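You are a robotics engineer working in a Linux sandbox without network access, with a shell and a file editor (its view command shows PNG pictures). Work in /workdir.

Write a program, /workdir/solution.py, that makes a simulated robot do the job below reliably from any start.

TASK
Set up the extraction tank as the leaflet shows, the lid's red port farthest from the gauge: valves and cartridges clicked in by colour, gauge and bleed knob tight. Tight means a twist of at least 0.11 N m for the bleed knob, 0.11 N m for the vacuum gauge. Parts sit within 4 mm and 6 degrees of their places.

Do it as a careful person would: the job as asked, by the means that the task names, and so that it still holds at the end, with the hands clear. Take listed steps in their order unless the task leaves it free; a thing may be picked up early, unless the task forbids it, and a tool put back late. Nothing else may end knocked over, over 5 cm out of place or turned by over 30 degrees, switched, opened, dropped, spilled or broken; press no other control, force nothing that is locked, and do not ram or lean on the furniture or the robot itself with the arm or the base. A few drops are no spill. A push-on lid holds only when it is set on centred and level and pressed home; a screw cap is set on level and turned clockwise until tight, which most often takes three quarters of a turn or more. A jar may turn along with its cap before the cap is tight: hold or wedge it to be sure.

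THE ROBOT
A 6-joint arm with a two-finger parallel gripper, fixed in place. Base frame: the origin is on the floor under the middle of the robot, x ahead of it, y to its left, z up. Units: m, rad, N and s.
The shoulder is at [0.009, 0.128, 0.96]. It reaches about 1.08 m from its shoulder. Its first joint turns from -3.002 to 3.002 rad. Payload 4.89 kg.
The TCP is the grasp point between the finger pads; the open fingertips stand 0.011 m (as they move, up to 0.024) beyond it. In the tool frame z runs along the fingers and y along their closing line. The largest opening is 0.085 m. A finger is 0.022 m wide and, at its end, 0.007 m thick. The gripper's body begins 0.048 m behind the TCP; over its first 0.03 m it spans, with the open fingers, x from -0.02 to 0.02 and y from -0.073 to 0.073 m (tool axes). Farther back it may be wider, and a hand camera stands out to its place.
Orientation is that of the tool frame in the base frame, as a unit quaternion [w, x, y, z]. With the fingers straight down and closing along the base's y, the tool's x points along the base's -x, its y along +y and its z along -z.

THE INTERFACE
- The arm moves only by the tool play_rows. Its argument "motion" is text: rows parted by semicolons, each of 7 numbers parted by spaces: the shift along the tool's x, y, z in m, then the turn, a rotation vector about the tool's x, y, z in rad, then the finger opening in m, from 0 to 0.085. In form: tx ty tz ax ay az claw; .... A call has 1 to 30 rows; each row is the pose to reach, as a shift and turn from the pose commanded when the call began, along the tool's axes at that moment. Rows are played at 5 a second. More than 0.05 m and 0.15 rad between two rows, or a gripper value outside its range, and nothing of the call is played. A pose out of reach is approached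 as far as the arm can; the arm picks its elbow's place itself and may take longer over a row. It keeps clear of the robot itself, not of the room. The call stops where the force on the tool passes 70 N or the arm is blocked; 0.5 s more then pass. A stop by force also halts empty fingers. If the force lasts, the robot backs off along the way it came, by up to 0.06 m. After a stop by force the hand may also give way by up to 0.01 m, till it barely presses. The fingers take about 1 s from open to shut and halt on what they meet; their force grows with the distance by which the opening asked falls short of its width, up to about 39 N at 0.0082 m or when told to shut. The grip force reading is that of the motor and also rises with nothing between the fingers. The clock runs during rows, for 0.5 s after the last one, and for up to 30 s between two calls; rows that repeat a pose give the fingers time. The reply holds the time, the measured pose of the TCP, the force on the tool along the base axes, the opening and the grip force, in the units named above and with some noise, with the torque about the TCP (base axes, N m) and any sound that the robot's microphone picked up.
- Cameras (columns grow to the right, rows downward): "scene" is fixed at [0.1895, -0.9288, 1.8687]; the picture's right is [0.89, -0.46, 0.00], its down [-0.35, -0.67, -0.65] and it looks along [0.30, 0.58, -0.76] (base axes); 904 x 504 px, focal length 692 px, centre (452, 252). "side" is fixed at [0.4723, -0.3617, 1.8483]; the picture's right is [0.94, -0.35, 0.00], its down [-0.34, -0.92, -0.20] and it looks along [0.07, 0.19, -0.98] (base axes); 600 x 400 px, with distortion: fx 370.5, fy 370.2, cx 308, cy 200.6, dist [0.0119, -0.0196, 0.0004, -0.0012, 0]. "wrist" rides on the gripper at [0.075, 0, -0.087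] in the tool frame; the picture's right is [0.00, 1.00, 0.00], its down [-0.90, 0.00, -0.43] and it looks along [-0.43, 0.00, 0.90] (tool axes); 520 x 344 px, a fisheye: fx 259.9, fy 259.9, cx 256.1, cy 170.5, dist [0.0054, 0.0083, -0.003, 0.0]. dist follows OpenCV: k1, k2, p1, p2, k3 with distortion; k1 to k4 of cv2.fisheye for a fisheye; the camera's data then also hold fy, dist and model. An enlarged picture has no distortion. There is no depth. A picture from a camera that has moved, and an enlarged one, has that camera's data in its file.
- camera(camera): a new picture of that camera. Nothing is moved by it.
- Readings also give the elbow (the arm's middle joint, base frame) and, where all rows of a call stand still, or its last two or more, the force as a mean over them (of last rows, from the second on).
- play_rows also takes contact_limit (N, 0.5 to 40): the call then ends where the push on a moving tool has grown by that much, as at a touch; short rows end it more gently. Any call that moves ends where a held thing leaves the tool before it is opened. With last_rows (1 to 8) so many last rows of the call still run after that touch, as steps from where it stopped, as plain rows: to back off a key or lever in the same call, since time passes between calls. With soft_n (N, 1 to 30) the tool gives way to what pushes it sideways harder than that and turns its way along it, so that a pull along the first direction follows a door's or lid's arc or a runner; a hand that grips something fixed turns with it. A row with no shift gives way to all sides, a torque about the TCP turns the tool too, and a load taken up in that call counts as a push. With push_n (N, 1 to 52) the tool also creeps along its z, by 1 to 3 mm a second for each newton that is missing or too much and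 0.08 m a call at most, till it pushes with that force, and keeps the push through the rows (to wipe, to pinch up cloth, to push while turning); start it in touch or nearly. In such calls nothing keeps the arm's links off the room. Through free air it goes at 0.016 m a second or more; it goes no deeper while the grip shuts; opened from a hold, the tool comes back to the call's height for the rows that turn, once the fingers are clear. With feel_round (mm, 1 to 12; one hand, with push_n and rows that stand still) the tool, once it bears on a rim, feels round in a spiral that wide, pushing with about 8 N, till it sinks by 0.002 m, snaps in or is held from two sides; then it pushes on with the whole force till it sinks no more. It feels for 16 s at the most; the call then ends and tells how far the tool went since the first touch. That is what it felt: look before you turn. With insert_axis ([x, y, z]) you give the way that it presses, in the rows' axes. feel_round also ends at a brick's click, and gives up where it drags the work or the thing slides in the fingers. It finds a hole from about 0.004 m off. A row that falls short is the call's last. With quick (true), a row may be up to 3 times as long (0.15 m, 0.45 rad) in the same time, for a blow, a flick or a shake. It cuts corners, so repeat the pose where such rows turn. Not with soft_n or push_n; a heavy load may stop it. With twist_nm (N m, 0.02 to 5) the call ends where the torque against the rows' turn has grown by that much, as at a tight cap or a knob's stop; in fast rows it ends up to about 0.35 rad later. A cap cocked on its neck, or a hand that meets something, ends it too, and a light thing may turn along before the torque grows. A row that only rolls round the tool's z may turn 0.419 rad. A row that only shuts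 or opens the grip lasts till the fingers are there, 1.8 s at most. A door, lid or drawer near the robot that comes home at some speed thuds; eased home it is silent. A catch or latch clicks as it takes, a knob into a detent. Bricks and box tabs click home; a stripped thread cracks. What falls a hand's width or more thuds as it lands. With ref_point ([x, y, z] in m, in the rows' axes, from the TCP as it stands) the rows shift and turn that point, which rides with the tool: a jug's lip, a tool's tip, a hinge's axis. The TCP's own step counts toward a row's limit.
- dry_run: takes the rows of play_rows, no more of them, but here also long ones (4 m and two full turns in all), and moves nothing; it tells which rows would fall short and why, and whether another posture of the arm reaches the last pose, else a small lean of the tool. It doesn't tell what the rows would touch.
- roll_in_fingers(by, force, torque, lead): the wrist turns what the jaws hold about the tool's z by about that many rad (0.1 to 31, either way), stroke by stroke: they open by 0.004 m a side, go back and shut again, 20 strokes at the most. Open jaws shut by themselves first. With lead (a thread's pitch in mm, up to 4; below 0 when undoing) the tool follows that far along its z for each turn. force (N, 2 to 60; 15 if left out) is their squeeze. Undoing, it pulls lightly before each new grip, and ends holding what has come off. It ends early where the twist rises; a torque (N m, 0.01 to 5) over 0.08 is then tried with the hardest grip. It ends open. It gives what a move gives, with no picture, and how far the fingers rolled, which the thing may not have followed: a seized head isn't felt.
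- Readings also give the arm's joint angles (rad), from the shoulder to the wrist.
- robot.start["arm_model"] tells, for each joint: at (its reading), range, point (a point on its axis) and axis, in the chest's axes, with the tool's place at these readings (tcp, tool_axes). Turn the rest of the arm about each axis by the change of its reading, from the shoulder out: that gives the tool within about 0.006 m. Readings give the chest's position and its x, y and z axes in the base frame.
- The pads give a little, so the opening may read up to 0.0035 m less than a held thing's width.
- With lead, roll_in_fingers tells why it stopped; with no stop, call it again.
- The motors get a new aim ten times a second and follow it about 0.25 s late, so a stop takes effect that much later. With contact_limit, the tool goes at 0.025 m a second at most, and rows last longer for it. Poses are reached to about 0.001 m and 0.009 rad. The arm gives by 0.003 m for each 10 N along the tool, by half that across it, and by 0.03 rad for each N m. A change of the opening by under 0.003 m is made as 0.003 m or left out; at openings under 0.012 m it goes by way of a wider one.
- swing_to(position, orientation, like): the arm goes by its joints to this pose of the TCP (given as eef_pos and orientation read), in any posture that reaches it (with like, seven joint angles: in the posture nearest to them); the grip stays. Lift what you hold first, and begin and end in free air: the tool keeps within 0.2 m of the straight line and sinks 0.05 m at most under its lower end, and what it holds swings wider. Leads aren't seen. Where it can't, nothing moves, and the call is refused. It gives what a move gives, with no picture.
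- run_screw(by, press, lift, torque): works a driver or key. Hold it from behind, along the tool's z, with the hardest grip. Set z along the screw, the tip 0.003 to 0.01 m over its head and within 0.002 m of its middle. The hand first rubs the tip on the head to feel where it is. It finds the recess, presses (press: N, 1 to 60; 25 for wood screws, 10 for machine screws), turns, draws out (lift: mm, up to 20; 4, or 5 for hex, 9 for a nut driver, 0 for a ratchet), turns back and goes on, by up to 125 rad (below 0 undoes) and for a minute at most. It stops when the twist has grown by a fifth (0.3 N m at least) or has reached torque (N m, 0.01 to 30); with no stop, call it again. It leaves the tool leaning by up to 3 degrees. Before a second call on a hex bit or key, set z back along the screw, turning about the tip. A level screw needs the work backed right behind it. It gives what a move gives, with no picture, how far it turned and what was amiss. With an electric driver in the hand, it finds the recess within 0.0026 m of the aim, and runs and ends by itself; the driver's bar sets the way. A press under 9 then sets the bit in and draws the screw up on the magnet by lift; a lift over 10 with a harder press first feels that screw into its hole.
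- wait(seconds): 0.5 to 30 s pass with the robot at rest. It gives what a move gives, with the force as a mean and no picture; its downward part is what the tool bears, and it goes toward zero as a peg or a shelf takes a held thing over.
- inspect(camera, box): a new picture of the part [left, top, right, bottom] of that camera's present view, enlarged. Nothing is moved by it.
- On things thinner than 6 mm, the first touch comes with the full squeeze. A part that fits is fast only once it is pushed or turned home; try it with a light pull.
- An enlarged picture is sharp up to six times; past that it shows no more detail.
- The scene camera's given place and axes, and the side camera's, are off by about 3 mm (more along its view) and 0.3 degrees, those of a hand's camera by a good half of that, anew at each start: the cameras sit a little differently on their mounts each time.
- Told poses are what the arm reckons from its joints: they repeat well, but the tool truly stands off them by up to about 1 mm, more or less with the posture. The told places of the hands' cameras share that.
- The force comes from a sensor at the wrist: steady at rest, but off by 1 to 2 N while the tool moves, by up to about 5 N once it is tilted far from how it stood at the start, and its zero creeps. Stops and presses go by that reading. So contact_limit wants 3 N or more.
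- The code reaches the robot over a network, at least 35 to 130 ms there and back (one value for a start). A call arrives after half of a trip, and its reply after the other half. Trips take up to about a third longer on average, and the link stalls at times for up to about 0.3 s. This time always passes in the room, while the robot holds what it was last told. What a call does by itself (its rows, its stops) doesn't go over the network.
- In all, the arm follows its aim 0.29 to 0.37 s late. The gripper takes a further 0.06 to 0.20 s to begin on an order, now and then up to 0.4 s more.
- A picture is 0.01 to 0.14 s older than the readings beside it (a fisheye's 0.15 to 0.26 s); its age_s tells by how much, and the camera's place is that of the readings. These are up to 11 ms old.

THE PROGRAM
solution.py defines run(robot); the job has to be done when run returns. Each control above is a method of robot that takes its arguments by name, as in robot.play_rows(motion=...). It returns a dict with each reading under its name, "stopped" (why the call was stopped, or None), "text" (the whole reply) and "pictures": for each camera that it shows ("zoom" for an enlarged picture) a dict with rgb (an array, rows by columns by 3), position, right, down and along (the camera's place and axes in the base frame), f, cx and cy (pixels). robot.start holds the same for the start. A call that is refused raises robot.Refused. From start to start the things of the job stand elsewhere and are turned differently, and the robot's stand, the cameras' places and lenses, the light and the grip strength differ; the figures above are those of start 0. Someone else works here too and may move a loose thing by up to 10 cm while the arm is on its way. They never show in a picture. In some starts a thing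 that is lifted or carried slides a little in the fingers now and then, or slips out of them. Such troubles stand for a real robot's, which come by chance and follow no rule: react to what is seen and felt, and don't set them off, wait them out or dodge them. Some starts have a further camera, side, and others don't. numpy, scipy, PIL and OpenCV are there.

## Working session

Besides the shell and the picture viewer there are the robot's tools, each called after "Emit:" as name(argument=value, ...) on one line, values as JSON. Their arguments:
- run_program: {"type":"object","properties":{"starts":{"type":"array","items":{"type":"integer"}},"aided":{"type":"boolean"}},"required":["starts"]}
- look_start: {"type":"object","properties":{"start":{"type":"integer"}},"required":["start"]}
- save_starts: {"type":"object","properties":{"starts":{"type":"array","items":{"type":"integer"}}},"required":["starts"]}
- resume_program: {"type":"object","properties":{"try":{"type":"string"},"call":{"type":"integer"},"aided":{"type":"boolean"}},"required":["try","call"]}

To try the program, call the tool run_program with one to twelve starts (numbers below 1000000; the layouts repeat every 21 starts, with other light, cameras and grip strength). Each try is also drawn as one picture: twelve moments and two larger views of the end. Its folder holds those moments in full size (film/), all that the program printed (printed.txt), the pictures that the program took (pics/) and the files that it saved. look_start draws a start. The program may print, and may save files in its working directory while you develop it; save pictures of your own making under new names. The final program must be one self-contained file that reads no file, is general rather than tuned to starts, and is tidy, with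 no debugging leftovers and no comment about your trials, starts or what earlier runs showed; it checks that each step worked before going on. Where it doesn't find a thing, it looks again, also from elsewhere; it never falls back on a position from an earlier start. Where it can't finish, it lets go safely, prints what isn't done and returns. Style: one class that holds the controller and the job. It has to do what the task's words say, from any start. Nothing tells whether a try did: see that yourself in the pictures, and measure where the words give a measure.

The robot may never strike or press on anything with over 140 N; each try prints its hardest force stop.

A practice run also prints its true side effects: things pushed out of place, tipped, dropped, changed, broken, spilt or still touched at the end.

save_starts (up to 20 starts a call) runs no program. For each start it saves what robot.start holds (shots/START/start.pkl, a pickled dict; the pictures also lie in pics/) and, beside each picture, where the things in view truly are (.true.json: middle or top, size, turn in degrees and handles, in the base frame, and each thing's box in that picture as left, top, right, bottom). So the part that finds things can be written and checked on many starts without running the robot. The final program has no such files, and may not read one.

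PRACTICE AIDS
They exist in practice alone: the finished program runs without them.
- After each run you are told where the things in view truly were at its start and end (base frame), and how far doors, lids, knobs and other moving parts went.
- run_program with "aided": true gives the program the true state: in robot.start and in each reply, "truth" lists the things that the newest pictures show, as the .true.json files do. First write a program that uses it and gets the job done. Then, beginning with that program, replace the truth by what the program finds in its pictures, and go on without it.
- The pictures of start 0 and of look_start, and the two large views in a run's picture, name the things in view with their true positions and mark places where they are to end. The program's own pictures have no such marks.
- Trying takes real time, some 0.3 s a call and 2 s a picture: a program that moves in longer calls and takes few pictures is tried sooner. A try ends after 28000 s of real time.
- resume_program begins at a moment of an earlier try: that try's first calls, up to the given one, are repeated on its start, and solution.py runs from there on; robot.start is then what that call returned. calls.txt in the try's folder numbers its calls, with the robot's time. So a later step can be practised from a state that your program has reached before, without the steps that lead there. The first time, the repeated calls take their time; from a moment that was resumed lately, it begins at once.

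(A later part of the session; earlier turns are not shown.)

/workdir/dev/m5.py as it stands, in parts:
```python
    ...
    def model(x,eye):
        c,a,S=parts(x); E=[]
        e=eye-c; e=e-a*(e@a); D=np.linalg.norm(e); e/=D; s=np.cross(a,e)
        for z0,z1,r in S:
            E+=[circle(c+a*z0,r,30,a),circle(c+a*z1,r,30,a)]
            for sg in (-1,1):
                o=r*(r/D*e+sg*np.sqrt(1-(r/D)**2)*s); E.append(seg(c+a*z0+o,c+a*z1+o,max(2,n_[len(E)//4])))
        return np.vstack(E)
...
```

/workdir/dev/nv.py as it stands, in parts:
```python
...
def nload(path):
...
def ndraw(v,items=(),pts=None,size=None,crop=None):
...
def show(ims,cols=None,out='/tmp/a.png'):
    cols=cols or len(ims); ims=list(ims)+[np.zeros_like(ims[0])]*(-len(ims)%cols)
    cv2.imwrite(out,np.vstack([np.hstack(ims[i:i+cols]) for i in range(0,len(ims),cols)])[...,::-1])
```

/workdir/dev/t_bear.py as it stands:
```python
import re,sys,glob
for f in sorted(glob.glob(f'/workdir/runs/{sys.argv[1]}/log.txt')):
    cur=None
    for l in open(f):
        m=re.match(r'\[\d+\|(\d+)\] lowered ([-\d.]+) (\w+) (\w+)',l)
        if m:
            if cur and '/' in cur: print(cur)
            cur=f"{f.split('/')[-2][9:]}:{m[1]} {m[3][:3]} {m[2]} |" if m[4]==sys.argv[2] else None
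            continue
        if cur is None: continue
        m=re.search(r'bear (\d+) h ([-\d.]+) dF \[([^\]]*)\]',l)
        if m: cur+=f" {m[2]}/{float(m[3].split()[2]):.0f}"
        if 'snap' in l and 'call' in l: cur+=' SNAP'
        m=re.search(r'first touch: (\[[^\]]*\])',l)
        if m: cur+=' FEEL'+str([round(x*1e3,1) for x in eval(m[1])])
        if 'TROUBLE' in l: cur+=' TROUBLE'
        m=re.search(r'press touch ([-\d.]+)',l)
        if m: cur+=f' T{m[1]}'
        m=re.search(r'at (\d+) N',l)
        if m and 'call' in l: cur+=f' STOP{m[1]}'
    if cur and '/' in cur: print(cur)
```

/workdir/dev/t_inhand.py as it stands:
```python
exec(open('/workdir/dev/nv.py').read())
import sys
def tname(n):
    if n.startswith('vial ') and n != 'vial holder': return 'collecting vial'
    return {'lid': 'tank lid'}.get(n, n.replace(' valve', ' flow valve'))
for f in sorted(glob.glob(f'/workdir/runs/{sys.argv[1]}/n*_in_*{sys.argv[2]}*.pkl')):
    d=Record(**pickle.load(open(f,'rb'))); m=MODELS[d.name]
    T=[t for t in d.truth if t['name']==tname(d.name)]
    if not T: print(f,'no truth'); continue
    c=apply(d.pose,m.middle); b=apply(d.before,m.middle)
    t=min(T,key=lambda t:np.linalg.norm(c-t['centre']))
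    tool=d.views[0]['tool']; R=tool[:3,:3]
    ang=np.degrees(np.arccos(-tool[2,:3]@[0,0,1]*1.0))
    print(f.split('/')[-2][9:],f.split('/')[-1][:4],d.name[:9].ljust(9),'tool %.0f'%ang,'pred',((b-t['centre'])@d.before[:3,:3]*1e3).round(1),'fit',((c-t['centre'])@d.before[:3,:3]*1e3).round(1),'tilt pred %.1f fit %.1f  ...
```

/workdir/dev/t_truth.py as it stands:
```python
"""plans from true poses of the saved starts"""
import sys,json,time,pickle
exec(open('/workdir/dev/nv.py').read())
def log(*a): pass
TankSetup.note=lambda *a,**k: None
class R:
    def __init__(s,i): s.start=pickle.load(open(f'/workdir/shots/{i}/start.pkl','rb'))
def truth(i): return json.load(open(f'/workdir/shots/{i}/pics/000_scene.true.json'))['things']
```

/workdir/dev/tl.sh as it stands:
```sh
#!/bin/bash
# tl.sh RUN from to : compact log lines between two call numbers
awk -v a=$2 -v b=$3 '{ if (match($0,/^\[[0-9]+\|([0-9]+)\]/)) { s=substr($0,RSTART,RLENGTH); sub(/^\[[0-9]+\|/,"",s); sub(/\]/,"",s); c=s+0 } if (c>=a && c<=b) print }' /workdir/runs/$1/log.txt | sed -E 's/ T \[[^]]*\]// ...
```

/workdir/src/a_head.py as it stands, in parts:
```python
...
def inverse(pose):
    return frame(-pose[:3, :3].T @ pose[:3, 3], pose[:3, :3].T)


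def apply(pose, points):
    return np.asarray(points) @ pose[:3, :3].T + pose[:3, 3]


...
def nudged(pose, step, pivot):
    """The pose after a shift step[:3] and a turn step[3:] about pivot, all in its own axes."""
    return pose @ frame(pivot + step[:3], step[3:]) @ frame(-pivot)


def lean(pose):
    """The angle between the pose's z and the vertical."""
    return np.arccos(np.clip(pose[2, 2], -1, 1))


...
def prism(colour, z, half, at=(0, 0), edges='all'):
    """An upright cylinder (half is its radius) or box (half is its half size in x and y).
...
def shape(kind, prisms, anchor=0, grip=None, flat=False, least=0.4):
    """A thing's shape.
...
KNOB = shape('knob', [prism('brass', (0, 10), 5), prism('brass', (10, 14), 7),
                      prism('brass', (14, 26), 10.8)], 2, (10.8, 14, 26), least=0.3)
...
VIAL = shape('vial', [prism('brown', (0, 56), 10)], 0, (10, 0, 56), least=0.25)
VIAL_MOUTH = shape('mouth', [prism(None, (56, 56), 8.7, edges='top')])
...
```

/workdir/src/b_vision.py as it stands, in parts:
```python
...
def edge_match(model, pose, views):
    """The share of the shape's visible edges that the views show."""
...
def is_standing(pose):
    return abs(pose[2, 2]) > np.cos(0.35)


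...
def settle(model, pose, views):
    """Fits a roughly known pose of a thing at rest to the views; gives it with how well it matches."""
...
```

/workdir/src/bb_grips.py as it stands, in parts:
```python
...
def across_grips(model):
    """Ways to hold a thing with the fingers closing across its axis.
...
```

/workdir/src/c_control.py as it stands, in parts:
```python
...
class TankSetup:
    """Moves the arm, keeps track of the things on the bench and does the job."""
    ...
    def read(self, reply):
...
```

```bash
cd /workdir; cat > /tmp/t1.py <<'EOF'
exec(open('/workdir/dev/t_truth.py').read())
d=nload('026_start7:1')
show([ndraw(v,[(KNOB,d.pose)],size=450) for v in d.views],3)
print(apply(inverse(d.mat),d.pose[:3,3])*1e3, d.mat)
job=TankSetup(R(7)); job.mat=d.mat
for n,(p,pl) in d.things.items(): job.things[n].pose=p; job.things[n].placed=pl
k=job.things['bleed knob']; k.pose=d.pose
for n,t in job.things.items():
    if t.pose is not None: print(n,(apply(inverse(d.mat),apply(t.pose,t.model.middle))*1e3).round(), np.degrees(lean(t.pose)).round())
g=across_grips(KNOB)
print([(round(np.degrees(x.angle)),round(x.firmness,1),round(x.foot*1e3)) for x in g])
EOF
python3 /tmp/t1.py
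```

```text
[ -51.23 -452.32   18.05] [[ 1.   -0.    0.    0.84]
 [ 0.    1.   -0.    0.15]
 [-0.    0.    1.    0.75]
 [ 0.    0.    0.    1.  ]]
tank [  0. -35.  40.] 0.0
lid [-25. 250.  26.] 0.0
vial holder [-190.  245.   34.] 0.0
vacuum gauge [ -45. -260.   25.] 0.0
red cartridge [-238. -262.   10.] 67.0
yellow cartridge [ -91. -381.    9.] 88.0
green cartridge [-154. -186.    9.] 88.0
blue cartridge [ -96. -292.    9.] 87.0
vial 1 [ -91. -240.   28.] 0.0
vial 2 [-221. -177.   28.] 0.0
vial 3 [-145. -115.   28.] 0.0
vial 4 [-114. -172.   28.] 0.0
bleed knob [ -51. -452.    5.] 180.0
red valve [-115.  224.   21.] 0.0
yellow valve [-115.  328.   21.] 0.0
green valve [-139.  125.    9.] 90.0
blue valve [-147.  272.    9.] 91.0
[(0, 4.4, 15), (0, 3.9, 17), (0, 3.7, 18), (15, 4.6, 9), (15, 4.6, 11), (15, 4.1, 12), (15, 3.9, 14), (15, 3.5, 15), (15, 4.6, 9), (15, 4.6, 11), (15, 4.4, 12), (15, 3.9, 14), (15, 3.7, 15), (-15, 4.6, 9), (-15, 4.6, 11), (-15, 4.1, 12), (-15, 3.9, 14), (-15, 3.5, 15), (-15, 4.6, 9), (-15, 4.6, 11), (-15, 4.4, 12), (-15, 3.9, 14), (-15, 3.7, 15), (30, np.float64(3.6), 4), (30, np.float64(3.8), 6), (30, np.float64(3.8), 7), (30, np.float64(3.4), 9), (30, np.float64(3.1), 10), (30, np.float64(4.1), 4), (30, np.float64(4.3), 6), (30, np.float64(4.1), 7), (30, np.float64(3.9), 9), (30, np.float64(3.4), 10), (30, np.float64(3.2), 12), (30, np.float64(4.6), 4), (30, np.float64(4.6), 6), (30, np.float64(4.6), 7), (30, np.float64(4.4), 9), (30, np.float64(3.9), 10), (30, np.float64(3.7), 12), (30, 4.6, 4), (30, 4.6, 6), (30, 4.6, 7), (30, 4.4, 9), (30, 4.1, 10), (30, 3.7, 12), (30, 3.5, 13), (30, 4.6, 4), (30, 4.6, 6), (30, 4.6, 7), (30, 4.6, 9), (30, 4.4, 10), (30, 4.1, 12), (30, 3.7, 13), (30, 3.5, 15), (-30, np.float64(3.6), 4), (-30, np.float64(3.8),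 6), (-30, np.float64(3.8), 7), (-30, np.float64(3.4), 9), (-30, np.float64(3.1), 10), (-30, np.float64(4.1), 4), (-30, np.float64(4.3), 6), (-30, np.float64(4.1), 7), (-30, np.float64(3.9), 9), (-30, np.float64(3.4), 10), (-30, np.float64(3.2), 12), (-30, np.float64(4.6), 4), (-30, np.float64(4.6), 6), (-30, np.float64(4.6), 7), (-30, np.float64(4.4), 9), (-30, np.float64(3.9), 10), (-30, np.float64(3.7), 12), (-30, 4.6, 4), (-30, 4.6, 6), (-30, 4.6, 7), (-30, 4.4, 9), (-30, 4.1, 10), (-30, 3.7, 12), (-30, 3.5, 13), (-30, 4.6, 4), (-30, 4.6, 6), (-30, 4.6, 7), (-30, 4.6, 9), (-30, 4.4, 10), (-30, 4.1, 12), (-30, 3.7, 13), (-30, 3.5, 15), (38, np.float64(3.1), 2), (38, np.float64(3.4), 3), (38, np.float64(3.8), 5), (38, np.float64(3.6), 6), (38, np.float64(3.4), 8), (38, np.float64(2.9), 9), (38, np.float64(3.6), 2), (38, np.float64(3.9), 3), (38, np.float64(4.3), 5), (38, np.float64(4.1), 6), (38, np.float64(3.9), 8), (38, np.float64(3.4), 9), (38, np.float64(3.2), 11), (38, np.float64(4.1), 2), (38, np.float64(4.6), 3), (38, np.float64(4.6), 5), (38, np.float64(4.6), 6), (38, np.float64(4.1), 8), (38, np.float64(3.9), 9), (38, np.float64(3.5), 11), (38, 4.6, 2), (38, 4.6, 3), (38, 4.6, 5), (38, 4.6, 6), (38, 4.6, 8), (38, 4.1, 9), (38, 3.9, 11), (38, 3.5, 12), (38, 4.6, 2), (38, 4.6, 3), (38, 4.6, 5), (38, 4.6, 6), (38, 4.6, 8), (38, 4.6, 9), (38, 4.1, 11), (38, 3.9, 12), (38, 3.5, 14), (-38, np.float64(3.1), 2), (-38, np.float64(3.4), 3), (-38, np.float64(3.8), 5), (-38, np.float64(3.6), 6), (-38, np.float64(3.4), 8), (-38, np.float64(2.9), 9), (-38, np.float64(3.6), 2), (-38, np.float64(3.9), 3), (-38, np.float64(4.3), 5), (-38, np.float64(4.1), 6), (-38, np.float64(3.9), 8), (-38, np.float64(3.4), 9), (-38, np.float64(3.2), 11), (-38, np.float64(4.1), 2), (-38, np.float64(4.6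), 3), (-38, np.float64(4.6), 5), (-38, np.float64(4.6), 6), (-38, np.float64(4.1), 8), (-38, np.float64(3.9), 9), (-38, np.float64(3.5), 11), (-38, 4.6, 2), (-38, 4.6, 3), (-38, 4.6, 5), (-38, 4.6, 6), (-38, 4.6, 8), (-38, 4.1, 9), (-38, 3.9, 11), (-38, 3.5, 12), (-38, 4.6, 2), (-38, 4.6, 3), (-38, 4.6, 5), (-38, 4.6, 6), (-38, 4.6, 8), (-38, 4.6, 9), (-38, 4.1, 11), (-38, 3.9, 12), (-38, 3.5, 14), (45, np.float64(3.1), 1), (45, np.float64(3.4), 2), (45, np.float64(3.6), 4), (45, np.float64(3.6), 5), (45, np.float64(3.4), 7), (45, np.float64(2.9), 8), (45, np.float64(3.2), -1), (45, np.float64(3.6), 1), (45, np.float64(3.9), 2), (45, np.float64(4.3), 4), (45, np.float64(4.1), 5), (45, np.float64(3.9), 7), (45, np.float64(3.4), 8), (45, np.float64(3.2), 10), (45, np.float64(3.7), -1), (45, np.float64(4.1), 1), (45, np.float64(4.4), 2), (45, np.float64(4.6), 4), (45, np.float64(4.6), 5), (45, np.float64(4.4), 7), (45, np.float64(3.9), 8), (45, np.float64(3.5), 10), (45, 4.1, -1), (45, 4.4, 1), (45, 4.6, 2), (45, 4.6, 4), (45, 4.6, 5), (45, 4.6, 7), (45, 4.4, 8), (45, 3.9, 10), (45, 3.5, 11), (45, 4.6, -1), (45, 4.6, 1), (45, 4.6, 2), (45, 4.6, 4), (45, 4.6, 5), (45, 4.6, 7), (45, 4.6, 8), (45, 4.6, 10), (45, 4.1, 11), (45, 3.7, 13), (45, 3.5, 14), (-45, np.float64(3.1), 1), (-45, np.float64(3.4), 2), (-45, np.float64(3.6), 4), (-45, np.float64(3.6), 5), (-45, np.float64(3.1), 7), (-45, np.float64(2.9), 8), (-45, np.float64(3.2), -1), (-45, np.float64(3.6), 1), (-45, np.float64(3.9), 2), (-45, np.float64(4.3), 4), (-45, np.float64(4.1), 5), (-45, np.float64(3.6), 7), (-45, np.float64(3.4), 8), (-45, np.float64(3.7), -1), (-45, np.float64(4.1), 1), (-45, np.float64(4.4), 2), (-45, np.float64(4.6), 4), (-45, np.float64(4.6), 5), (-45, np.float64(4.1), 7), (-45, np.float64(3.9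), 8), (-45, np.float64(3.5), 10), (-45, 4.1, -1), (-45, 4.4, 1), (-45, 4.6, 2), (-45, 4.6, 4), (-45, 4.6, 5), (-45, 4.6, 7), (-45, 4.1, 8), (-45, 3.9, 10), (-45, 3.5, 11), (-45, 4.6, -1), (-45, 4.6, 1), (-45, 4.6, 2), (-45, 4.6, 4), (-45, 4.6, 5), (-45, 4.6, 7), (-45, 4.6, 8), (-45, 4.4, 10), (-45, 4.1, 11), (-45, 3.7, 13), (-45, 3.5, 14), (53, np.float64(3.1), -7), (53, np.float64(3.4), -5), (53, np.float64(3.8), -4), (53, np.float64(3.6), -2), (53, np.float64(3.4), -1), (53, np.float64(2.9), 1), (53, np.float64(3.2), -8), (53, np.float64(3.6), -7), (53, np.float64(3.9), -5), (53, np.float64(4.3), -4), (53, np.float64(4.1), -2), (53, np.float64(3.9), -1), (53, np.float64(3.4), 1), (53, np.float64(3.2), 2), (53, np.float64(3.7), -8), (53, np.float64(3.9), -7), (53, np.float64(4.4), -5), (53, np.float64(4.6), -4), (53, np.float64(4.6), -2), (53, np.float64(4.4), -1), (53, np.float64(4.1), 1), (53, np.float64(3.7), 2), (53, np.float64(3.5), 4), (53, 3.7, -10), (53, 3.9, -8), (53, 4.4, -7), (53, 4.6, -5), (53, 4.6, -4), (53, 4.6, -2), (53, 4.6, -1), (53, 4.6, 1), (53, 4.1, 2), (53, 3.9, 4), (53, 3.5, 5), (53, 3.9, -10), (53, 4.4, -8), (53, 4.6, -7), (53, 4.6, -5), (53, 4.6, -4), (53, 4.6, -2), (53, 4.6, -1), (53, 4.6, 1), (53, 4.6, 2), (53, 4.6, 4), (53, 4.1, 5), (53, 3.9, 7), (53, 3.5, 8), (-53, np.float64(3.1), 1), (-53, np.float64(3.4), 2), (-53, np.float64(3.8), 4), (-53, np.float64(3.6), 5), (-53, np.float64(3.4), 7), (-53, np.float64(2.9), 8), (-53, np.float64(3.2), -1), (-53, np.float64(3.6), 1), (-53, np.float64(3.9), 2), (-53, np.float64(4.3), 4), (-53, np.float64(4.1), 5), (-53, np.float64(3.9), 7), (-53, np.float64(3.4), 8), (-53, np.float64(3.2), 10), (-53, np.float64(3.7), -1), (-53, np.float64(3.9), 1), (-53, np.float64(4.4), 2), (-53, np.float64(4.6), 4), (-53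, np.float64(4.6), 5), (-53, np.float64(4.4), 7), (-53, np.float64(4.1), 8), (-53, np.float64(3.7), 10), (-53, np.float64(3.5), 11), (-53, 3.7, -2), (-53, 3.9, -1), (-53, 4.4, 1), (-53, 4.6, 2), (-53, 4.6, 4), (-53, 4.6, 5), (-53, 4.6, 7), (-53, 4.6, 8), (-53, 4.1, 10), (-53, 3.9, 11), (-53, 3.5, 13), (-53, 3.9, -2), (-53, 4.4, -1), (-53, 4.6, 1), (-53, 4.6, 2), (-53, 4.6, 4), (-53, 4.6, 5), (-53, 4.6, 7), (-53, 4.6, 8), (-53, 4.6, 10), (-53, 4.6, 11), (-53, 4.1, 13), (-53, 3.9, 14), (-53, 3.5, 16), (60, np.float64(2.9), -26), (60, np.float64(3.1), -25), (60, np.float64(3.6), -23), (60, np.float64(3.8), -22), (60, np.float64(3.8), -20), (60, np.float64(3.4), -19), (60, np.float64(3.1), -17), (60, np.float64(3.2), -26), (60, np.float64(3.6), -25), (60, np.float64(3.9), -23), (60, np.float64(4.3), -22), (60, np.float64(4.3), -20), (60, np.float64(4.1), -19), (60, np.float64(3.6), -17), (60, np.float64(3.4), -16), (60, np.float64(3.5), -28), (60, np.float64(3.7), -26), (60, np.float64(4.1), -25), (60, np.float64(4.4), -23), (60, np.float64(4.6), -22), (60, np.float64(4.6), -20), (60, np.float64(4.6), -19), (60, np.float64(4.4), -17), (60, np.float64(4.1), -16), (60, np.float64(3.7), -14), (60, np.float64(3.5), -13), (60, 3.5, -28), (60, 3.9, -26), (60, 4.1, -25), (60, 4.6, -23), (60, 4.6, -22), (60, 4.6, -20), (60, 4.6, -19), (60, 4.6, -17), (60, 4.6, -16), (60, 4.4, -14), (60, 3.9, -13), (60, 3.7, -11), (60, 3.5, -29), (60, 3.9, -28), (60, 4.1, -26), (60, 4.6, -25), (60, 4.6, -23), (60, 4.6, -22), (60, 4.6, -20), (60, 4.6, -19), (60, 4.6, -17), (60, 4.6, -16), (60, 4.6, -14), (60, 4.6, -13), (60, 4.6, -11), (60, 4.4, -10), (60, 3.9, -8), (60, 3.7, -7), (-60, np.float64(2.9), -1), (-60, np.float64(3.1), 0), (-60, np.float64(3.6), 2), (-60, np.float64(3.8), 3), (-60, np.float64(3.8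), 5), (-60, np.float64(3.4), 6), (-60, np.float64(3.1), 8), (-60, np.float64(3.2), -1), (-60, np.float64(3.6), 0), (-60, np.float64(3.9), 2), (-60, np.float64(4.3), 3), (-60, np.float64(4.3), 5), (-60, np.float64(4.1), 6), (-60, np.float64(3.6), 8), (-60, np.float64(3.4), 9), (-60, np.float64(3.5), -3), (-60, np.float64(3.7), -1), (-60, np.float64(4.1), 0), (-60, np.float64(4.4), 2), (-60, np.float64(4.6), 3), (-60, np.float64(4.6), 5), (-60, np.float64(4.6), 6), (-60, np.float64(4.4), 8), (-60, np.float64(4.1), 9), (-60, np.float64(3.7), 11), (-60, np.float64(3.5), 12), (-60, 3.5, -3), (-60, 3.9, -1), (-60, 4.1, 0), (-60, 4.6, 2), (-60, 4.6, 3), (-60, 4.6, 5), (-60, 4.6, 6), (-60, 4.6, 8), (-60, 4.6, 9), (-60, 4.4, 11), (-60, 3.9, 12), (-60, 3.7, 14), (-60, 3.5, -4), (-60, 3.9, -3), (-60, 4.1, -1), (-60, 4.6, 0), (-60, 4.6, 2), (-60, 4.6, 3), (-60, 4.6, 5), (-60, 4.6, 6), (-60, 4.6, 8), (-60, 4.6, 9), (-60, 4.6, 11), (-60, 4.6, 12), (-60, 4.6, 14), (-60, 4.4, 15), (-60, 3.9, 17), (-60, 3.7, 18), (75, np.float64(2.9), -61), (75, np.float64(3.1), -59), (75, np.float64(3.6), -58), (75, np.float64(3.8), -56), (75, np.float64(4.0), -55), (75, np.float64(4.0), -53), (75, np.float64(4.0), -52), (75, np.float64(4.0), -50), (75, np.float64(4.0), -49), (75, np.float64(4.0), -47), (75, np.float64(3.6), -46), (75, np.float64(3.4), -44), (75, np.float64(2.9), -43), (75, np.float64(3.2), -61), (75, np.float64(3.6), -59), (75, np.float64(3.9), -58), (75, np.float64(4.3), -56), (75, np.float64(4.3), -55), (75, np.float64(4.3), -53), (75, np.float64(4.3), -52), (75, np.float64(4.3), -50), (75, np.float64(4.3), -49), (75, np.float64(4.3), -47), (75, np.float64(4.3), -46), (75, np.float64(4.1), -44), (75, np.float64(3.9), -43), (75, np.float64(3.4), -41), (75, np.float64(3.5), -61), (75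, np.float64(3.9), -59), (75, np.float64(4.1), -58), (75, np.float64(4.6), -56), (75, np.float64(4.6), -55), (75, np.float64(4.6), -53), (75, np.float64(4.6), -52), (75, np.float64(4.6), -50), (75, np.float64(4.6), -49), (75, np.float64(4.6), -47), (75, np.float64(4.6), -46), (75, np.float64(4.4), -44), (75, np.float64(3.9), -43), (75, np.float64(3.7), -41), (75, 3.7, -61), (75, 3.9, -59), (75, 4.4, -58), (75, 4.6, -56), (75, 4.6, -55), (75, 4.6, -53), (75, 4.6, -52), (75, 4.6, -50), (75, 4.6, -49), (75, 4.6, -47), (75, 4.6, -46), (75, 4.1, -44), (75, 3.9, -43), (75, 3.5, -41), (75, 3.5, -62), (75, 3.7, -61), (75, 4.1, -59), (75, 4.4, -58), (75, 4.6, -56), (75, 4.6, -55), (75, 4.6, -53), (75, 4.6, -52), (75, 4.6, -50), (75, 4.6, -49), (75, 4.6, -47), (75, 4.4, -46), (75, 4.1, -44), (75, 3.7, -43), (75, 3.5, -41), (-75, np.float64(2.9), -23), (-75, np.float64(3.1), -21), (-75, np.float64(3.6), -20), (-75, np.float64(3.8), -18), (-75, np.float64(4.0), -17), (-75, np.float64(4.0), -15), (-75, np.float64(4.0), -14), (-75, np.float64(4.0), -12), (-75, np.float64(4.0), -11), (-75, np.float64(4.0), -9), (-75, np.float64(3.6), -8), (-75, np.float64(3.4), -6), (-75, np.float64(2.9), -5), (-75, np.float64(3.2), -23), (-75, np.float64(3.6), -21), (-75, np.float64(3.9), -20), (-75, np.float64(4.3), -18), (-75, np.float64(4.3), -17), (-75, np.float64(4.3), -15), (-75, np.float64(4.3), -14), (-75, np.float64(4.3), -12), (-75, np.float64(4.3), -11), (-75, np.float64(4.3), -9), (-75, np.float64(4.3), -8), (-75, np.float64(4.1), -6), (-75, np.float64(3.9), -5), (-75, np.float64(3.4), -3), (-75, np.float64(3.5), -23), (-75, np.float64(3.9), -21), (-75, np.float64(4.1), -20), (-75, np.float64(4.6), -18), (-75, np.float64(4.6), -17), (-75, np.float64(4.6), -15), (-75, np.float64(4.6), -14),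 (-75, np.float64(4.6), -12), (-75, np.float64(4.6), -11), (-75, np.float64(4.6), -9), (-75, np.float64(4.6), -8), (-75, np.float64(4.4), -6), (-75, np.float64(3.9), -5), (-75, np.float64(3.7), -3), (-75, 3.7, -23), (-75, 3.9, -21), (-75, 4.4, -20), (-75, 4.6, -18), (-75, 4.6, -17), (-75, 4.6, -15), (-75, 4.6, -14), (-75, 4.6, -12), (-75, 4.6, -11), (-75, 4.6, -9), (-75, 4.6, -8), (-75, 4.1, -6), (-75, 3.9, -5), (-75, 3.5, -3), (-75, 3.5, -24), (-75, 3.7, -23), (-75, 4.1, -21), (-75, 4.4, -20), (-75, 4.6, -18), (-75, 4.6, -17), (-75, 4.6, -15), (-75, 4.6, -14), (-75, 4.6, -12), (-75, 4.6, -11), (-75, 4.6, -9), (-75, 4.4, -8), (-75, 4.1, -6), (-75, 3.7, -5), (-75, 3.5, -3), (90, np.float64(3.8), -74), (90, np.float64(3.6), -73), (90, np.float64(3.1), -71), (90, np.float64(4.1), -74), (90, np.float64(3.9), -73), (90, np.float64(3.4), -71), (90, np.float64(4.4), -74), (90, np.float64(4.1), -73), (90, np.float64(3.7), -71), (90, 4.4, -74), (90, 4.1, -73), (90, 3.7, -71), (90, 4.4, -74), (90, 4.1, -73), (90, 3.7, -71), (-90, np.float64(2.9), -50), (-90, np.float64(3.4), -48), (-90, np.float64(3.6), -47), (-90, np.float64(4.0), -45), (-90, np.float64(4.0), -44), (-90, np.float64(4.0), -42), (-90, np.float64(4.0), -41), (-90, np.float64(4.0), -39), (-90, np.float64(4.0), -38), (-90, np.float64(4.0), -36), (-90, np.float64(4.0), -35), (-90, np.float64(3.8), -33), (-90, np.float64(3.4), -32), (-90, np.float64(3.2), -50), (-90, np.float64(3.6), -48), (-90, np.float64(3.9), -47), (-90, np.float64(4.3), -45), (-90, np.float64(4.3), -44), (-90, np.float64(4.3), -42), (-90, np.float64(4.3), -41), (-90, np.float64(4.3), -39), (-90, np.float64(4.3), -38), (-90, np.float64(4.3), -36), (-90, np.float64(4.3), -35), (-90, np.float64(4.1), -33), (-90, np.float64(3.6), -32), (-90, np.float64(3.5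), -50), (-90, np.float64(3.9), -48), (-90, np.float64(4.1), -47), (-90, np.float64(4.6), -45), (-90, np.float64(4.6), -44), (-90, np.float64(4.6), -42), (-90, np.float64(4.6), -41), (-90, np.float64(4.6), -39), (-90, np.float64(4.6), -38), (-90, np.float64(4.6), -36), (-90, np.float64(4.6), -35), (-90, np.float64(4.4), -33), (-90, np.float64(3.9), -32), (-90, 3.5, -50), (-90, 3.9, -48), (-90, 4.1, -47), (-90, 4.6, -45), (-90, 4.6, -44), (-90, 4.6, -42), (-90, 4.6, -41), (-90, 4.6, -39), (-90, 4.6, -38), (-90, 4.6, -36), (-90, 4.6, -35), (-90, 4.4, -33), (-90, 3.9, -32), (-90, 3.5, -50), (-90, 3.9, -48), (-90, 4.1, -47), (-90, 4.6, -45), (-90, 4.6, -44), (-90, 4.6, -42), (-90, 4.6, -41), (-90, 4.6, -39), (-90, 4.6, -38), (-90, 4.6, -36), (-90, 4.6, -35), (-90, 4.4, -33), (-90, 3.9, -32), (120, np.float64(3.6), -137), (120, np.float64(3.8), -135), (120, np.float64(3.8), -134), (120, np.float64(3.4), -132), (120, np.float64(3.1), -131), (120, np.float64(4.1), -137), (120, np.float64(4.3), -135), (120, np.float64(4.1), -134), (120, np.float64(3.9), -132), (120, np.float64(3.4), -131), (120, np.float64(3.2), -129), (120, np.float64(4.6), -137), (120, np.float64(4.6), -135), (120, np.float64(4.6), -134), (120, np.float64(4.4), -132), (120, np.float64(3.9), -131), (120, np.float64(3.7), -129), (120, 4.6, -137), (120, 4.6, -135), (120, 4.6, -134), (120, 4.4, -132), (120, 4.1, -131), (120, 3.7, -129), (120, 3.5, -128), (120, 4.6, -137), (120, 4.6, -135), (120, 4.6, -134), (120, 4.6, -132), (120, 4.4, -131), (120, 4.1, -129), (120, 3.7, -128), (120, 3.5, -126), (-120, np.float64(3.6), -122), (-120, np.float64(3.8), -121), (-120, np.float64(3.8), -119), (-120, np.float64(3.4), -118), (-120, np.float64(3.1), -116), (-120, np.float64(4.1), -122), (-120, np.float64(4.3), -121), (-120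, np.float64(4.1), -119), (-120, np.float64(3.9), -118), (-120, np.float64(3.4), -116), (-120, np.float64(3.2), -115), (-120, np.float64(4.6), -122), (-120, np.float64(4.6), -121), (-120, np.float64(4.6), -119), (-120, np.float64(4.4), -118), (-120, np.float64(3.9), -116), (-120, np.float64(3.7), -115), (-120, 4.6, -122), (-120, 4.6, -121), (-120, 4.6, -119), (-120, 4.4, -118), (-120, 4.1, -116), (-120, 3.7, -115), (-120, 3.5, -113), (-120, 4.6, -122), (-120, 4.6, -121), (-120, 4.6, -119), (-120, 4.6, -118), (-120, 4.4, -116), (-120, 4.1, -115), (-120, 3.7, -113), (-120, 3.5, -112), (135, np.float64(3.1), -162), (135, np.float64(3.4), -161), (135, np.float64(3.8), -159), (135, np.float64(3.6), -158), (135, np.float64(3.4), -156), (135, np.float64(2.9), -155), (135, np.float64(3.2), -164), (135, np.float64(3.6), -162), (135, np.float64(3.9), -161), (135, np.float64(4.3), -159), (135, np.float64(4.1), -158), (135, np.float64(3.9), -156), (135, np.float64(3.4), -155), (135, np.float64(3.2), -153), (135, np.float64(3.7), -164), (135, np.float64(4.1), -162), (135, np.float64(4.4), -161), (135, np.float64(4.6), -159), (135, np.float64(4.6), -158), (135, np.float64(4.4), -156), (135, np.float64(3.9), -155), (135, np.float64(3.5), -153), (135, 4.1, -164), (135, 4.4, -162), (135, 4.6, -161), (135, 4.6, -159), (135, 4.6, -158), (135, 4.6, -156), (135, 4.4, -155), (135, 3.9, -153), (135, 3.5, -152), (135, 4.6, -164), (135, 4.6, -162), (135, 4.6, -161), (135, 4.6, -159), (135, 4.6, -158), (135, 4.6, -156), (135, 4.6, -155), (135, 4.6, -153), (135, 4.1, -152), (135, 3.7, -150), (135, 3.5, -149), (-135, np.float64(3.1), -162), (-135, np.float64(3.4), -161), (-135, np.float64(3.8), -159), (-135, np.float64(3.6), -158), (-135, np.float64(3.1), -156), (-135, np.float64(2.9), -155), (-135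, np.float64(3.2), -164), (-135, np.float64(3.6), -162), (-135, np.float64(3.9), -161), (-135, np.float64(4.3), -159), (-135, np.float64(4.1), -158), (-135, np.float64(3.6), -156), (-135, np.float64(3.4), -155), (-135, np.float64(3.7), -164), (-135, np.float64(4.1), -162), (-135, np.float64(4.4), -161), (-135, np.float64(4.6), -159), (-135, np.float64(4.6), -158), (-135, np.float64(4.1), -156), (-135, np.float64(3.9), -155), (-135, np.float64(3.5), -153), (-135, 4.1, -164), (-135, 4.4, -162), (-135, 4.6, -161), (-135, 4.6, -159), (-135, 4.6, -158), (-135, 4.6, -156), (-135, 4.1, -155), (-135, 3.9, -153), (-135, 3.5, -152), (-135, 4.6, -164), (-135, 4.6, -162), (-135, 4.6, -161), (-135, 4.6, -159), (-135, 4.6, -158), (-135, 4.6, -156), (-135, 4.6, -155), (-135, 4.4, -153), (-135, 4.1, -152), (-135, 3.7, -150), (-135, 3.5, -149)]
```

View /tmp/a.png

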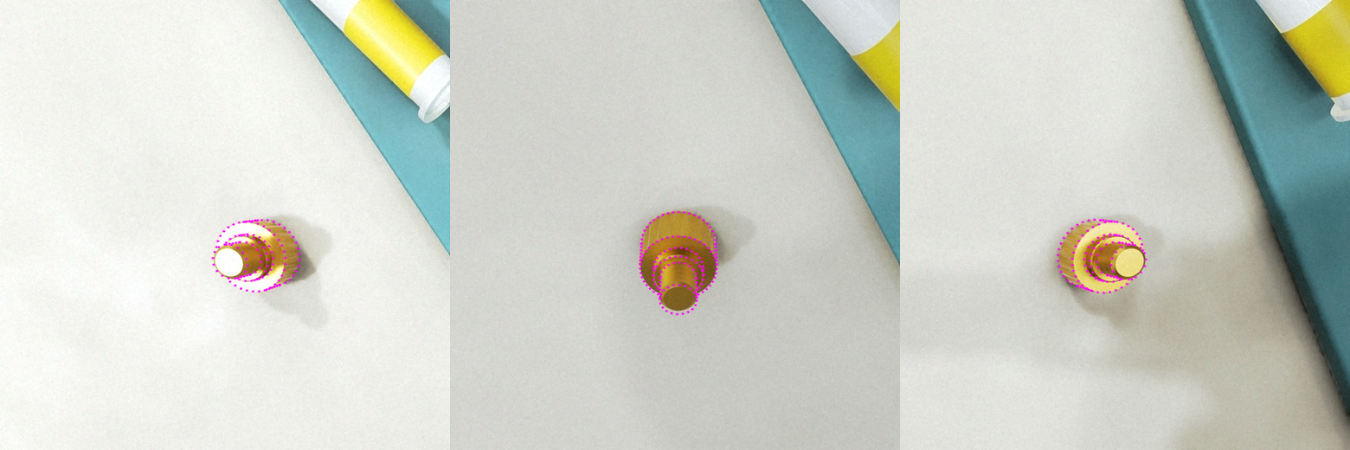

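```bash
cd /workdir; dev/tl.sh 026_start2 185 215 'checkpoint|late|mouth|follow' | cut -c1-170;  dev/tl.sh 026_start2 318 336 'checkpoint|late|mouth|follow' | cut -c1-170; dev/tl.sh 026_start14 175 200 'checkpoint|late|mouth|follow' | cut -c1-170; dev/tl.sh 026_start14 392 408 'checkpoint|late|mouth|follow' | cut -c1-170; grep -h -E "lowered.*(vial [0-9]|lid|holder)" runs/026_*/log.txt | awk '{print $3 substr($4,1,1) substr($5,1,1)}' | tr '\n' ' '
```

```text
[435|189] lowered 4.8 vacuum gauge tcp [811.5 -179.9 845.9] w 41.6 F [-1.6 -0.3 0.] touch
[440|192] pull 4.9 vacuum gauge tcp [811.7 -179.8 845.7] w 41.6 F [-1.9 0.7 -2.8] 
[709|319] in hand vial 4 at [793.2 21.6 819.8] tilt 0.9 q 0.84 moved [-0. 0.1 -0.4] [0.1 -0.4 0.] | err [0.2 -0.4 -1.2] tilt 0 (16)
[714|324] lowered 17.2 vial 4 tcp [794.1 21.3 834.9] w 19.6 F [-0.4 -0.6 1.] touch
 call 325 play_rows: the tool went since the first touch: [-0.0008, -0.0007, 0.0]
[734|326] felt 1.4 vial 4 tcp [793.5 21. 819.1] w 19.6 F [-0.4 -0.4 0.7] touch
[745|334] confirm vial holder at [794.6 -50.6 788.8] tilt 0.2 q 0.91 moved [0.4 -0.1 0.3] [0.2 -0.2 -179.6] | err [0.6 -0.6 -0.2] tilt 0 (18)
[745|334] confirm vial 4 at [793.6 21.1 785.] tilt 0.3 q 0.84 moved [0.4 0.3 -0.7] [-0.2 0.2 0.] | err [0.6 0.1 -2.] tilt 0 (19)
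[418|177] closed vacuum gauge tcp [591.1 -534.8 805.2] w 41.5 F [-0.7 0.2 0.6] 
[425|181] in hand vacuum gauge at [726.5 -487.1 832.9] tilt 0.6 q 0.81 moved [1.1 -0.3 -1.1] [0.4 -0.5 0.] | err [-0.5 -0.1 -0.1] tilt 1 (7)
[431|186] lowered 9.5 vacuum gauge tcp [727.8 -486.9 850.9] w 41.5 F [-0.5 0.5 0.2] touch
[437|189] pull 1.4 vacuum gauge tcp [727.9 -486.8 849.3] w 41.5 F [-0.8 0.3 -0.5] 
 call 191 play_rows: the tool went since the first touch: [0.0012, 0.0029, -0.0001]
[463|194] pull 2.2 vacuum gauge tcp [729.6 -484.1 845.5] w 41.5 F [-4.2 -2.7 4.9] 
 call 196 play_rows: the tool went since the first touch: [0.0033, -0.0002, 0.0]
[488|199] pull 3.0 vacuum gauge tcp [732.7 -483.9 845.6] w 41.5 F [-0.3 4.3 5.8] 
[863|393] in hand vial 2 at [790.6 -408.1 820.5] tilt 0.2 q 0.91 moved [0.5 -0. -0.2] [0. -0.5 0.] | err [0.6 -0.1 -0.5] tilt 0 (28)
[869|398] lowered 17.9 vial 2 tcp [789.6 -407.9 836.4] w 19.7 F [0.5 0.9 0.] touch
 call 399 play_rows: the tool went since the first touch: [0.0003, 0.0007, -0.0001]
[889|400] felt 0.4 vial 2 tcp [790.2 -407.5 818.9] w 19.7 F [0.2 1.1 1.2] touch
[899|408] confirm vial holder at [814.9 -386.6 788.8] tilt 0.3 q 0.82 moved [-0.1 0.1 -0.2] [-0.3 0.3 179.7] | err [-0.1 0.4 -0.2] tilt 0 (30)
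[899|408] confirm vial 2 at [791.1 -407. 786.9] tilt 0.5 q 0.46 moved [0.3 -0.6 0.9] [-0.7 -0.2 0.] | err [0.1 -0. -0.1] tilt 0 (31)
1.1vh 0.5v1 0.3v2 -0.4v3 0.5v4 7.5lt 0.7vh 1.0v1 0.3v2 14.2v4 -0.5v3 1.1lt 0.7vh 1.1v3 0.4v1 17.9v2 16.9v4 -1.9lt 0.6lt 1.0vh 16.6v4 17.3v3 0.4v2 -0.3v1 1.8v1 1.4lt 2.5vh 0.7v4 -2.5v1 0.2v3 0.8v2 6.0lt 0.9vh 17.2v4 18.7v3 0.7v2 17.4v1 6.6lt 0.3vh 1.1v3 0.4v1 17.7v4 0.8v2 0.7lt 1.3vh 1.0v1 0.3v2 -0.3v3 20.8v4 1.2lt 0.9vh 1.5v4 0.8v2 -1.1v1 18.4v3 1.0lt 
```

```bash
cd /workdir; dev/tl.sh 026_start15 870 905 'checkpoint|mouth|bear' | cut -c1-170;  dev/tl.sh 026_start15 950 1025 'checkpoint|mouth|bear' | cut -c1-170; dev/tl.sh 026_start12 700 760 'checkpoint|mouth|bear' | cut -c1-170; grep -E "^ *73[01]\b" runs/026_start12/calls.txt | cut -c1-200
```

```text
[1515|878] follow lid at [846. 47.5 841.4] tilt 0.0 q 0.95 moved [6.4 -1.3 0.] [-0. 0. 0.1] | err [-1. 0.5 -0.6] tilt 0 (75)
[1526|887] examine red cartridge at [710.2 -125.6 758.4] tilt 88.1 q 0.80 | err [-0.8 0.4 1.4] tilt 88 (76)
[1526|887] plan angle=38 firm=5.0 foot=12.4 rise=0.0 merit=8.5 open=33.7 red cartridge tcp [706.4 -237. 912.6] w 26.0 F [0.8 0.2 0.3] 
[1532|890] late red cartridge at [711. -126. 758.2] tilt 88.1 q 0.89 moved [0.2 -0. 0.9] [-0.1 -0. -0.] | err [-0. -0. 1.2] tilt 88 (77)
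[1541|896] closed red cartridge tcp [711.9 -126.6 774.9] w 15.2 F [3.3 2.6 2.6] 
[1549|900] in hand red cartridge at [846.6 120.4 907.] tilt 0.5 q 0.59 moved [0.5 0.2 0.4] [0.4 -0.5 0.] | err [-1.4 -0.6 1.] tilt 1 (78)
[1555|905] lowered 7.2 red cartridge tcp [834.8 107.9 892.2] w 15.2 F [0.8 -1.5 0.9] touch
[1619|956] examine yellow cartridge at [759.1 -289.7 757.4] tilt 89.2 q 0.83 | err [-0.9 0.3 0.4] tilt 88 (80)
[1619|956] restage upright=False angle=1.5707963267948966 yellow cartridge tcp [738.4 -397.8 971.7] w 0.0 F [0.8 -0.1 -0.1] 
[1627|959] late yellow cartridge at [759. -289.6 757.5] tilt 89.1 q 0.88 moved [-0.1 0.1 -0.1] [0. -0.2 -0.] | err [-1. 0.4 0.5] tilt 88 (81)
[1635|965] closed yellow cartridge tcp [752.1 -283.7 774.6] w 15.6 F [0.5 -0.4 -0.5] 
[1645|969] in hand yellow cartridge at [705.9 50. 772.2] tilt 86.9 q 0.69 moved [0.3 -0.6 2.] [0.1 -3. 0.] | err [-1.1 -0. 1.2] tilt 89 (82)
[1650|974] lowered -0.5 yellow cartridge tcp [712. 54.9 775.1] w 15.2 F [0.7 -0.6 0.9] touch
[1667|985] examine yellow cartridge at [702.1 51.1 757.2] tilt 87.5 q 0.85 | err [-0.9 0.1 0.2] tilt 88 (83)
[1667|985] plan angle=45 firm=5.0 foot=33.8 rise=0.0 merit=8.4 open=33.7 yellow cartridge tcp [732.4 -57. 971.7] w 26.0 F [0.9 0.2 -0.3] 
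[1678|988] late yellow cartridge at [702. 51.2 757.2] tilt 87.5 q 0.97 moved [-0. -0.2 -0.] [0. -0. 0.] | err [-1. 0.2 0.2] tilt 88 (84)
[1684|993] TROUBLE the fingers met something beside the yellow cartridge tcp [686.5 38.5 786.9] w 34.0 F [1.5 -1. 0.5] touch
[1699|1000] follow lid at [846.2 47.9 841.4] tilt 0.0 q 0.96 moved [0. 0. 0.] [-0. 0. 0.] | err [-0.8 -0.1 -0.6] tilt 0 (85)
[1709|1009] examine yellow cartridge at [702.1 51.1 757.] tilt 87.5 q 0.84 | err [-0.9 0.1 0.] tilt 88 (86)
[1709|1009] plan angle=45 firm=5.0 foot=33.8 rise=0.0 merit=8.4 open=33.7 yellow cartridge tcp [728.4 -55.5 971.5] w 34.0 F [0.8 0. -0.3] 
[1720|1012] late yellow cartridge at [702.1 50.9 757.1] tilt 87.5 q 0.98 moved [-0. 0.2 0.1] [0. -0. -0.] | err [-0.9 -0.1 0.1] tilt 88 (87)
[1726|1017] TROUBLE the fingers met something beside the yellow cartridge tcp [686.4 37.4 787.2] w 34.0 F [1.1 -1.1 0.2] touch
[1740|1024] follow lid at [846.2 47.9 841.4] tilt 0.0 q 0.95 moved [-0.1 0. 0.] [0. -0. -0.1] | err [-0.8 -0.1 -0.6] tilt 0 (88)
[1291|702] press touch 7.2 blue valve tcp [545.6 -647. 886.5] w 0.0 F [-0.3 -0.5 -0.7] touch
[1294|703] press 2 4.5 blue valve tcp [545.6 -647.2 883.8] w 0.0 F [-0.9 1.1 9.5] 
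[1296|704] press 5 3.8 blue valve tcp [545.3 -647.7 883.1] w 0.0 F [-0.4 2. 14.4] 
[1297|705] press 8 3.1 blue valve tcp [545.9 -647.6 882.4] w 0.0 F [-1.8 2.2 18.1] 
 call 706 play_rows: heard: snap
[1299|706] press 11 -1.3 blue valve tcp [545.7 -647.1 878.] w 0.0 F [-1.1 2.3 15.] heard: snap
[1309|713] follow lid at [596.3 -595.1 841.3] tilt 0.0 q 0.97 moved [0. 0.8 -0.] [0. 0. -0.1] | err [0.3 -0.1 -0.7] tilt 0 (63)
[1320|722] examine red valve at [648.1 -351.9 757.5] tilt 93.5 q 0.79 | err [0.1 0.1 0.5] tilt 93 (64)
[1320|722] restage upright=False angle=None red valve tcp [609.1 -454.7 912.8] w 0.0 F [-1. 0.3 -0.8] 
[1328|725] late red valve at [648.2 -351.7 757.6] tilt 93.4 q 0.94 moved [-0.1 0.1 0.1] [0.1 -0. 0.] | err [0.2 0.3 0.6] tilt 93 (65)
[1334|728] closed red valve tcp [644. -343.9 774.9] w 36.0 F [-0.8 -0.2 -0.6] 
 call 730 play_rows: heard: thud / stopped in row 16: the held thing left the tool; the commanded pose is now the measured one
[1340|730] TROUBLE the arm stopped in row 16: the held thing left the tool; the commanded pose is now the measured one tcp [481.2 -490.2 811.1] w 0.0 F [-0.7 -0.3 -0.6] i
[1352|738] follow lid at [596.1 -595.4 841.3] tilt 0.0 q 0.88 moved [0.1 -0.3 -0.] [-0. -0. 0.] | err [0.1 -0.4 -0.7] tilt 0 (66)
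[1364|747] examine yellow valve at [772.1 -262.7 751.2] tilt 97.8 q 0.88 | err [0.1 0.3 0.2] tilt 99 (67)
[1364|747] plan angle=-60 firm=4.8 foot=16.0 rise=5.5 merit=7.3 open=34.7 yellow valve tcp [755.9 -371.1 913.] w 45.5 F [-1. 0.2 -0.7] 
[1373|750] late yellow valve at [772.3 -262.7 751.] tilt 97.8 q 0.82 moved [0.3 -0.1 0.2] [0.3 0. 0.] | err [0.3 0.3 -0.] tilt 99 (68)
[1381|756] closed yellow valve tcp [788.5 -248. 767.] w 16.4 F [-1. -0.3 -0.7] 
730 1339.7 s play_rows
731 1341.5 s play_rows
```

```bash
cd /workdir; for r in runs/026_*; do grep -E "lowered.*(knob|gauge)|pull|twists" $r/log.txt | sed -E 's/\[[0-9]+\|[0-9]+\] //; s/(bleed|vacuum) //; s/ tcp.*F \[ *[-0-9.]+ +[-0-9.]+ +([-0-9.]+) *\].*/ F\1/; s/twists \[[^]]*\]/tw/' | tr '\n' ';' | cut -c1-330; echo; done; dev/tl.sh 026_start14 186 290 'checkpoint' | cut -c1-200
```

```text
lowered 8.5 knob F1.1;pull 5.6 knob F-0.7;tw h -0.2 n 26 knob F2.9;lowered 4.6 gauge F0.;pull 5.3 gauge F-1.1;tw h 0.4 n 21 gauge F2.;tw h 0.1 n 22 gauge F0.1;

lowered 8.3 knob F0.5;pull 6.0 knob F-3.7;tw h -0.4 n 26 knob F2.3;lowered 4.7 gauge F0.3;pull 5.2 gauge F-1.;tw h 0.3 n 22 gauge F2.2;

lowered 8.3 knob F0.6;pull 5.2 knob F-0.5;tw h -0.4 n 26 knob F2.7;lowered 9.5 gauge F0.2;pull 1.4 gauge F-0.5;pull 2.2 gauge F4.9;pull 3.0 gauge F5.8;tw h 0.0 n 22 gauge F3.;

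lowered 9.5 knob F1.;pull 5.6 knob F-0.2;tw h 0.8 n 26 knob F2.8;lowered 5.1 gauge F0.6;pull 5.4 gauge F-0.9;tw h 0.9 n 21 gauge F-0.1;tw h 0.7 n 22 gauge F2.8;

lowered 8.8 knob F-0.2;pull 4.8 knob F-0.8;tw h 0.1 n 26 knob F-0.3;lowered 4.6 gauge F-1.;lowered -0.8 gauge F1.;lowered 5.6 gauge F1.;pull 6.4 gauge F-1.6;tw h 1.4 n 21 gauge F-0.3;tw h 1.2 n 22 gauge F2.3;

lowered 8.4 knob F0.6;pull 4.5 knob F-0.3;tw h -0.3 n 26 knob F3.2;lowered 4.8 gauge F0.;pull 4.9 gauge F-2.8;tw h 0.6 n 21 gauge F0.6;tw h 0.4 n 22 gauge F-0.2;

lowered 8.7 knob F0.6;pull 6.0 knob F-0.9;tw h 0.1 n 26 knob F2.9;lowered 4.5 gauge F-0.4;pull 4.9 gauge F-1.;tw h 0.3 n 21 gauge F2.2;tw h 0.1 n 22 gauge F0.;

lowered 8.8 knob F0.9;pull 6.4 knob F-1.6;tw h 0.1 n 26 knob F2.6;lowered 5.6 gauge F0.9;pull 5.8 gauge F-0.4;tw h 1.4 n 21 gauge F0.8;tw h 1.2 n 22 gauge F3.3;

lowered 8.2 knob F0.7;pull 5.0 knob F-0.2;tw h -0.5 n 26 knob F3.1;lowered 5.2 gauge F0.6;pull 5.4 gauge F-0.7;tw h 1.0 n 21 gauge F1.5;tw h 0.8 n 22 gauge F0.6;


[431|186] lowered 9.5 vacuum gauge tcp [727.8 -486.9 850.9] w 41.5 F [-0.5 0.5 0.2] touch
[437|189] pull 1.4 vacuum gauge tcp [727.9 -486.8 849.3] w 41.5 F [-0.8 0.3 -0.5] 
 call 191 play_rows: the tool went since the first touch: [0.0012, 0.0029, -0.0001]
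[463|194] pull 2.2 vacuum gauge tcp [729.6 -484.1 845.5] w 41.5 F [-4.2 -2.7 4.9] 
 call 196 play_rows: the tool went since the first touch: [0.0033, -0.0002, 0.0]
[488|199] pull 3.0 vacuum gauge tcp [732.7 -483.9 845.6] w 41.5 F [-0.3 4.3 5.8] 
[663|258] twists [0.11 0.11 0.13 0.13 0.15 0.14 0.17] h 0.0 n 22 vacuum gauge tcp [727.2 -487.6 842.5] w 41.5 F [-1.1 0.8 3.] 
[675|266] follow tank at [795.8 -401.4 806.5] tilt 0.0 q 0.91 moved [5.4 1.1 -0.] [-0. 0. -3.2] (8)
[686|275] examine vial holder at [769. -142.4 781.] tilt 0.2 q 0.87 | err [0. 0.6 -0.] tilt 0 (9)
[686|275] plan angle=0 firm=5.0 foot=29.0 rise=0.0 merit=11.5 open=34.0 vial holder tcp [757.9 -266.4 936.] w 49.3 F [-0.3 1.5 0.2] 
[692|278] late vial holder at [769. -142.4 781.] tilt 0.2 q 0.88 moved [0. -0. 0.] [0. 0. 0.] | err [0. 0.6 -0.] tilt 0 (10)
[701|284] closed vial holder tcp [768.7 -142.9 822.6] w 15.6 F [-0.9 0.7 1.2] 
[708|288] in hand vial holder at [812.5 -387.2 875.5] tilt 0.5 q 0.91 moved [-0. 0. 0.5] [-0.2 -0.5 0.] | err [-0.5 0.8 0.5] tilt 0 (11)
```

```bash
cd /workdir
cat > dev/t_vial.py <<'EOF'
exec(open('/workdir/dev/nv.py').read())
def vial(r,lip,outer=None):
    p=[prism('brown',(0,56),r)]
    if lip: p.append(prism('brown',(56,56),lip,edges='top'))
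    return shape('vial',p,0,(10,0,56),least=0.25)
variants={'old':vial(10,None),'lip8.7':vial(10,8.7),'r10.2':vial(10.2,8.7),
 'foot':shape('vial',[prism('brown',(1.5,56),10),prism('brown',(56,56),8.7,edges='top')],0,(10,0,56))}
res={k:[] for k in variants}
for f in sorted(glob.glob('/workdir/runs/026_*/n*_examine_vial[0-9].pkl')):
    d=nload(f); c=apply(d.pose,VIAL.middle)
    t=min([t for t in d.truth if t['name']=='collecting vial'],key=lambda t:np.linalg.norm(c-t['centre']))
    if not is_standing(d.pose): continue
    for k,m in variants.items():
        p,q=settle(m,d.pose,d.views)
        flip=nudged(p,np.r_[0,0,0,np.pi*X],VIAL.middle)
        facing=d.views
        res[k].append(np.r_[(apply(p,VIAL.middle)-t['centre'])*1e3,q,edge_match(VIAL_MOUTH,p,facing)])
for k,v in res.items():
    v=np.array(v); print(k,'mean',v.mean(0),'sd',v.std(0),'max',np.abs(v[:,:3]).max(0),'min q',v[:,3:].min(0))
EOF
python3 dev/t_vial.py
```

```text
old mean [ 0.1   0.14 -0.18  0.42  0.46] sd [0.63 0.68 0.65 0.07 0.09] max [1.54 1.63 2.28] min q [0.3  0.27]
lip8.7 mean [0.01 0.2  0.41 0.42 0.56] sd [0.52 0.55 0.57 0.06 0.1 ] max [1.19 1.58 1.32] min q [0.31 0.42]
r10.2 mean [0.13 0.09 0.56 0.37 0.59] sd [0.71 0.66 0.63 0.05 0.12] max [1.79 1.56 1.57] min q [0.29 0.37]
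foot mean [-0.02  0.24  0.08  0.45  0.49] sd [0.5  0.54 0.46 0.06 0.08] max [1.09 1.61 1.17] min q [0.33 0.35]
```

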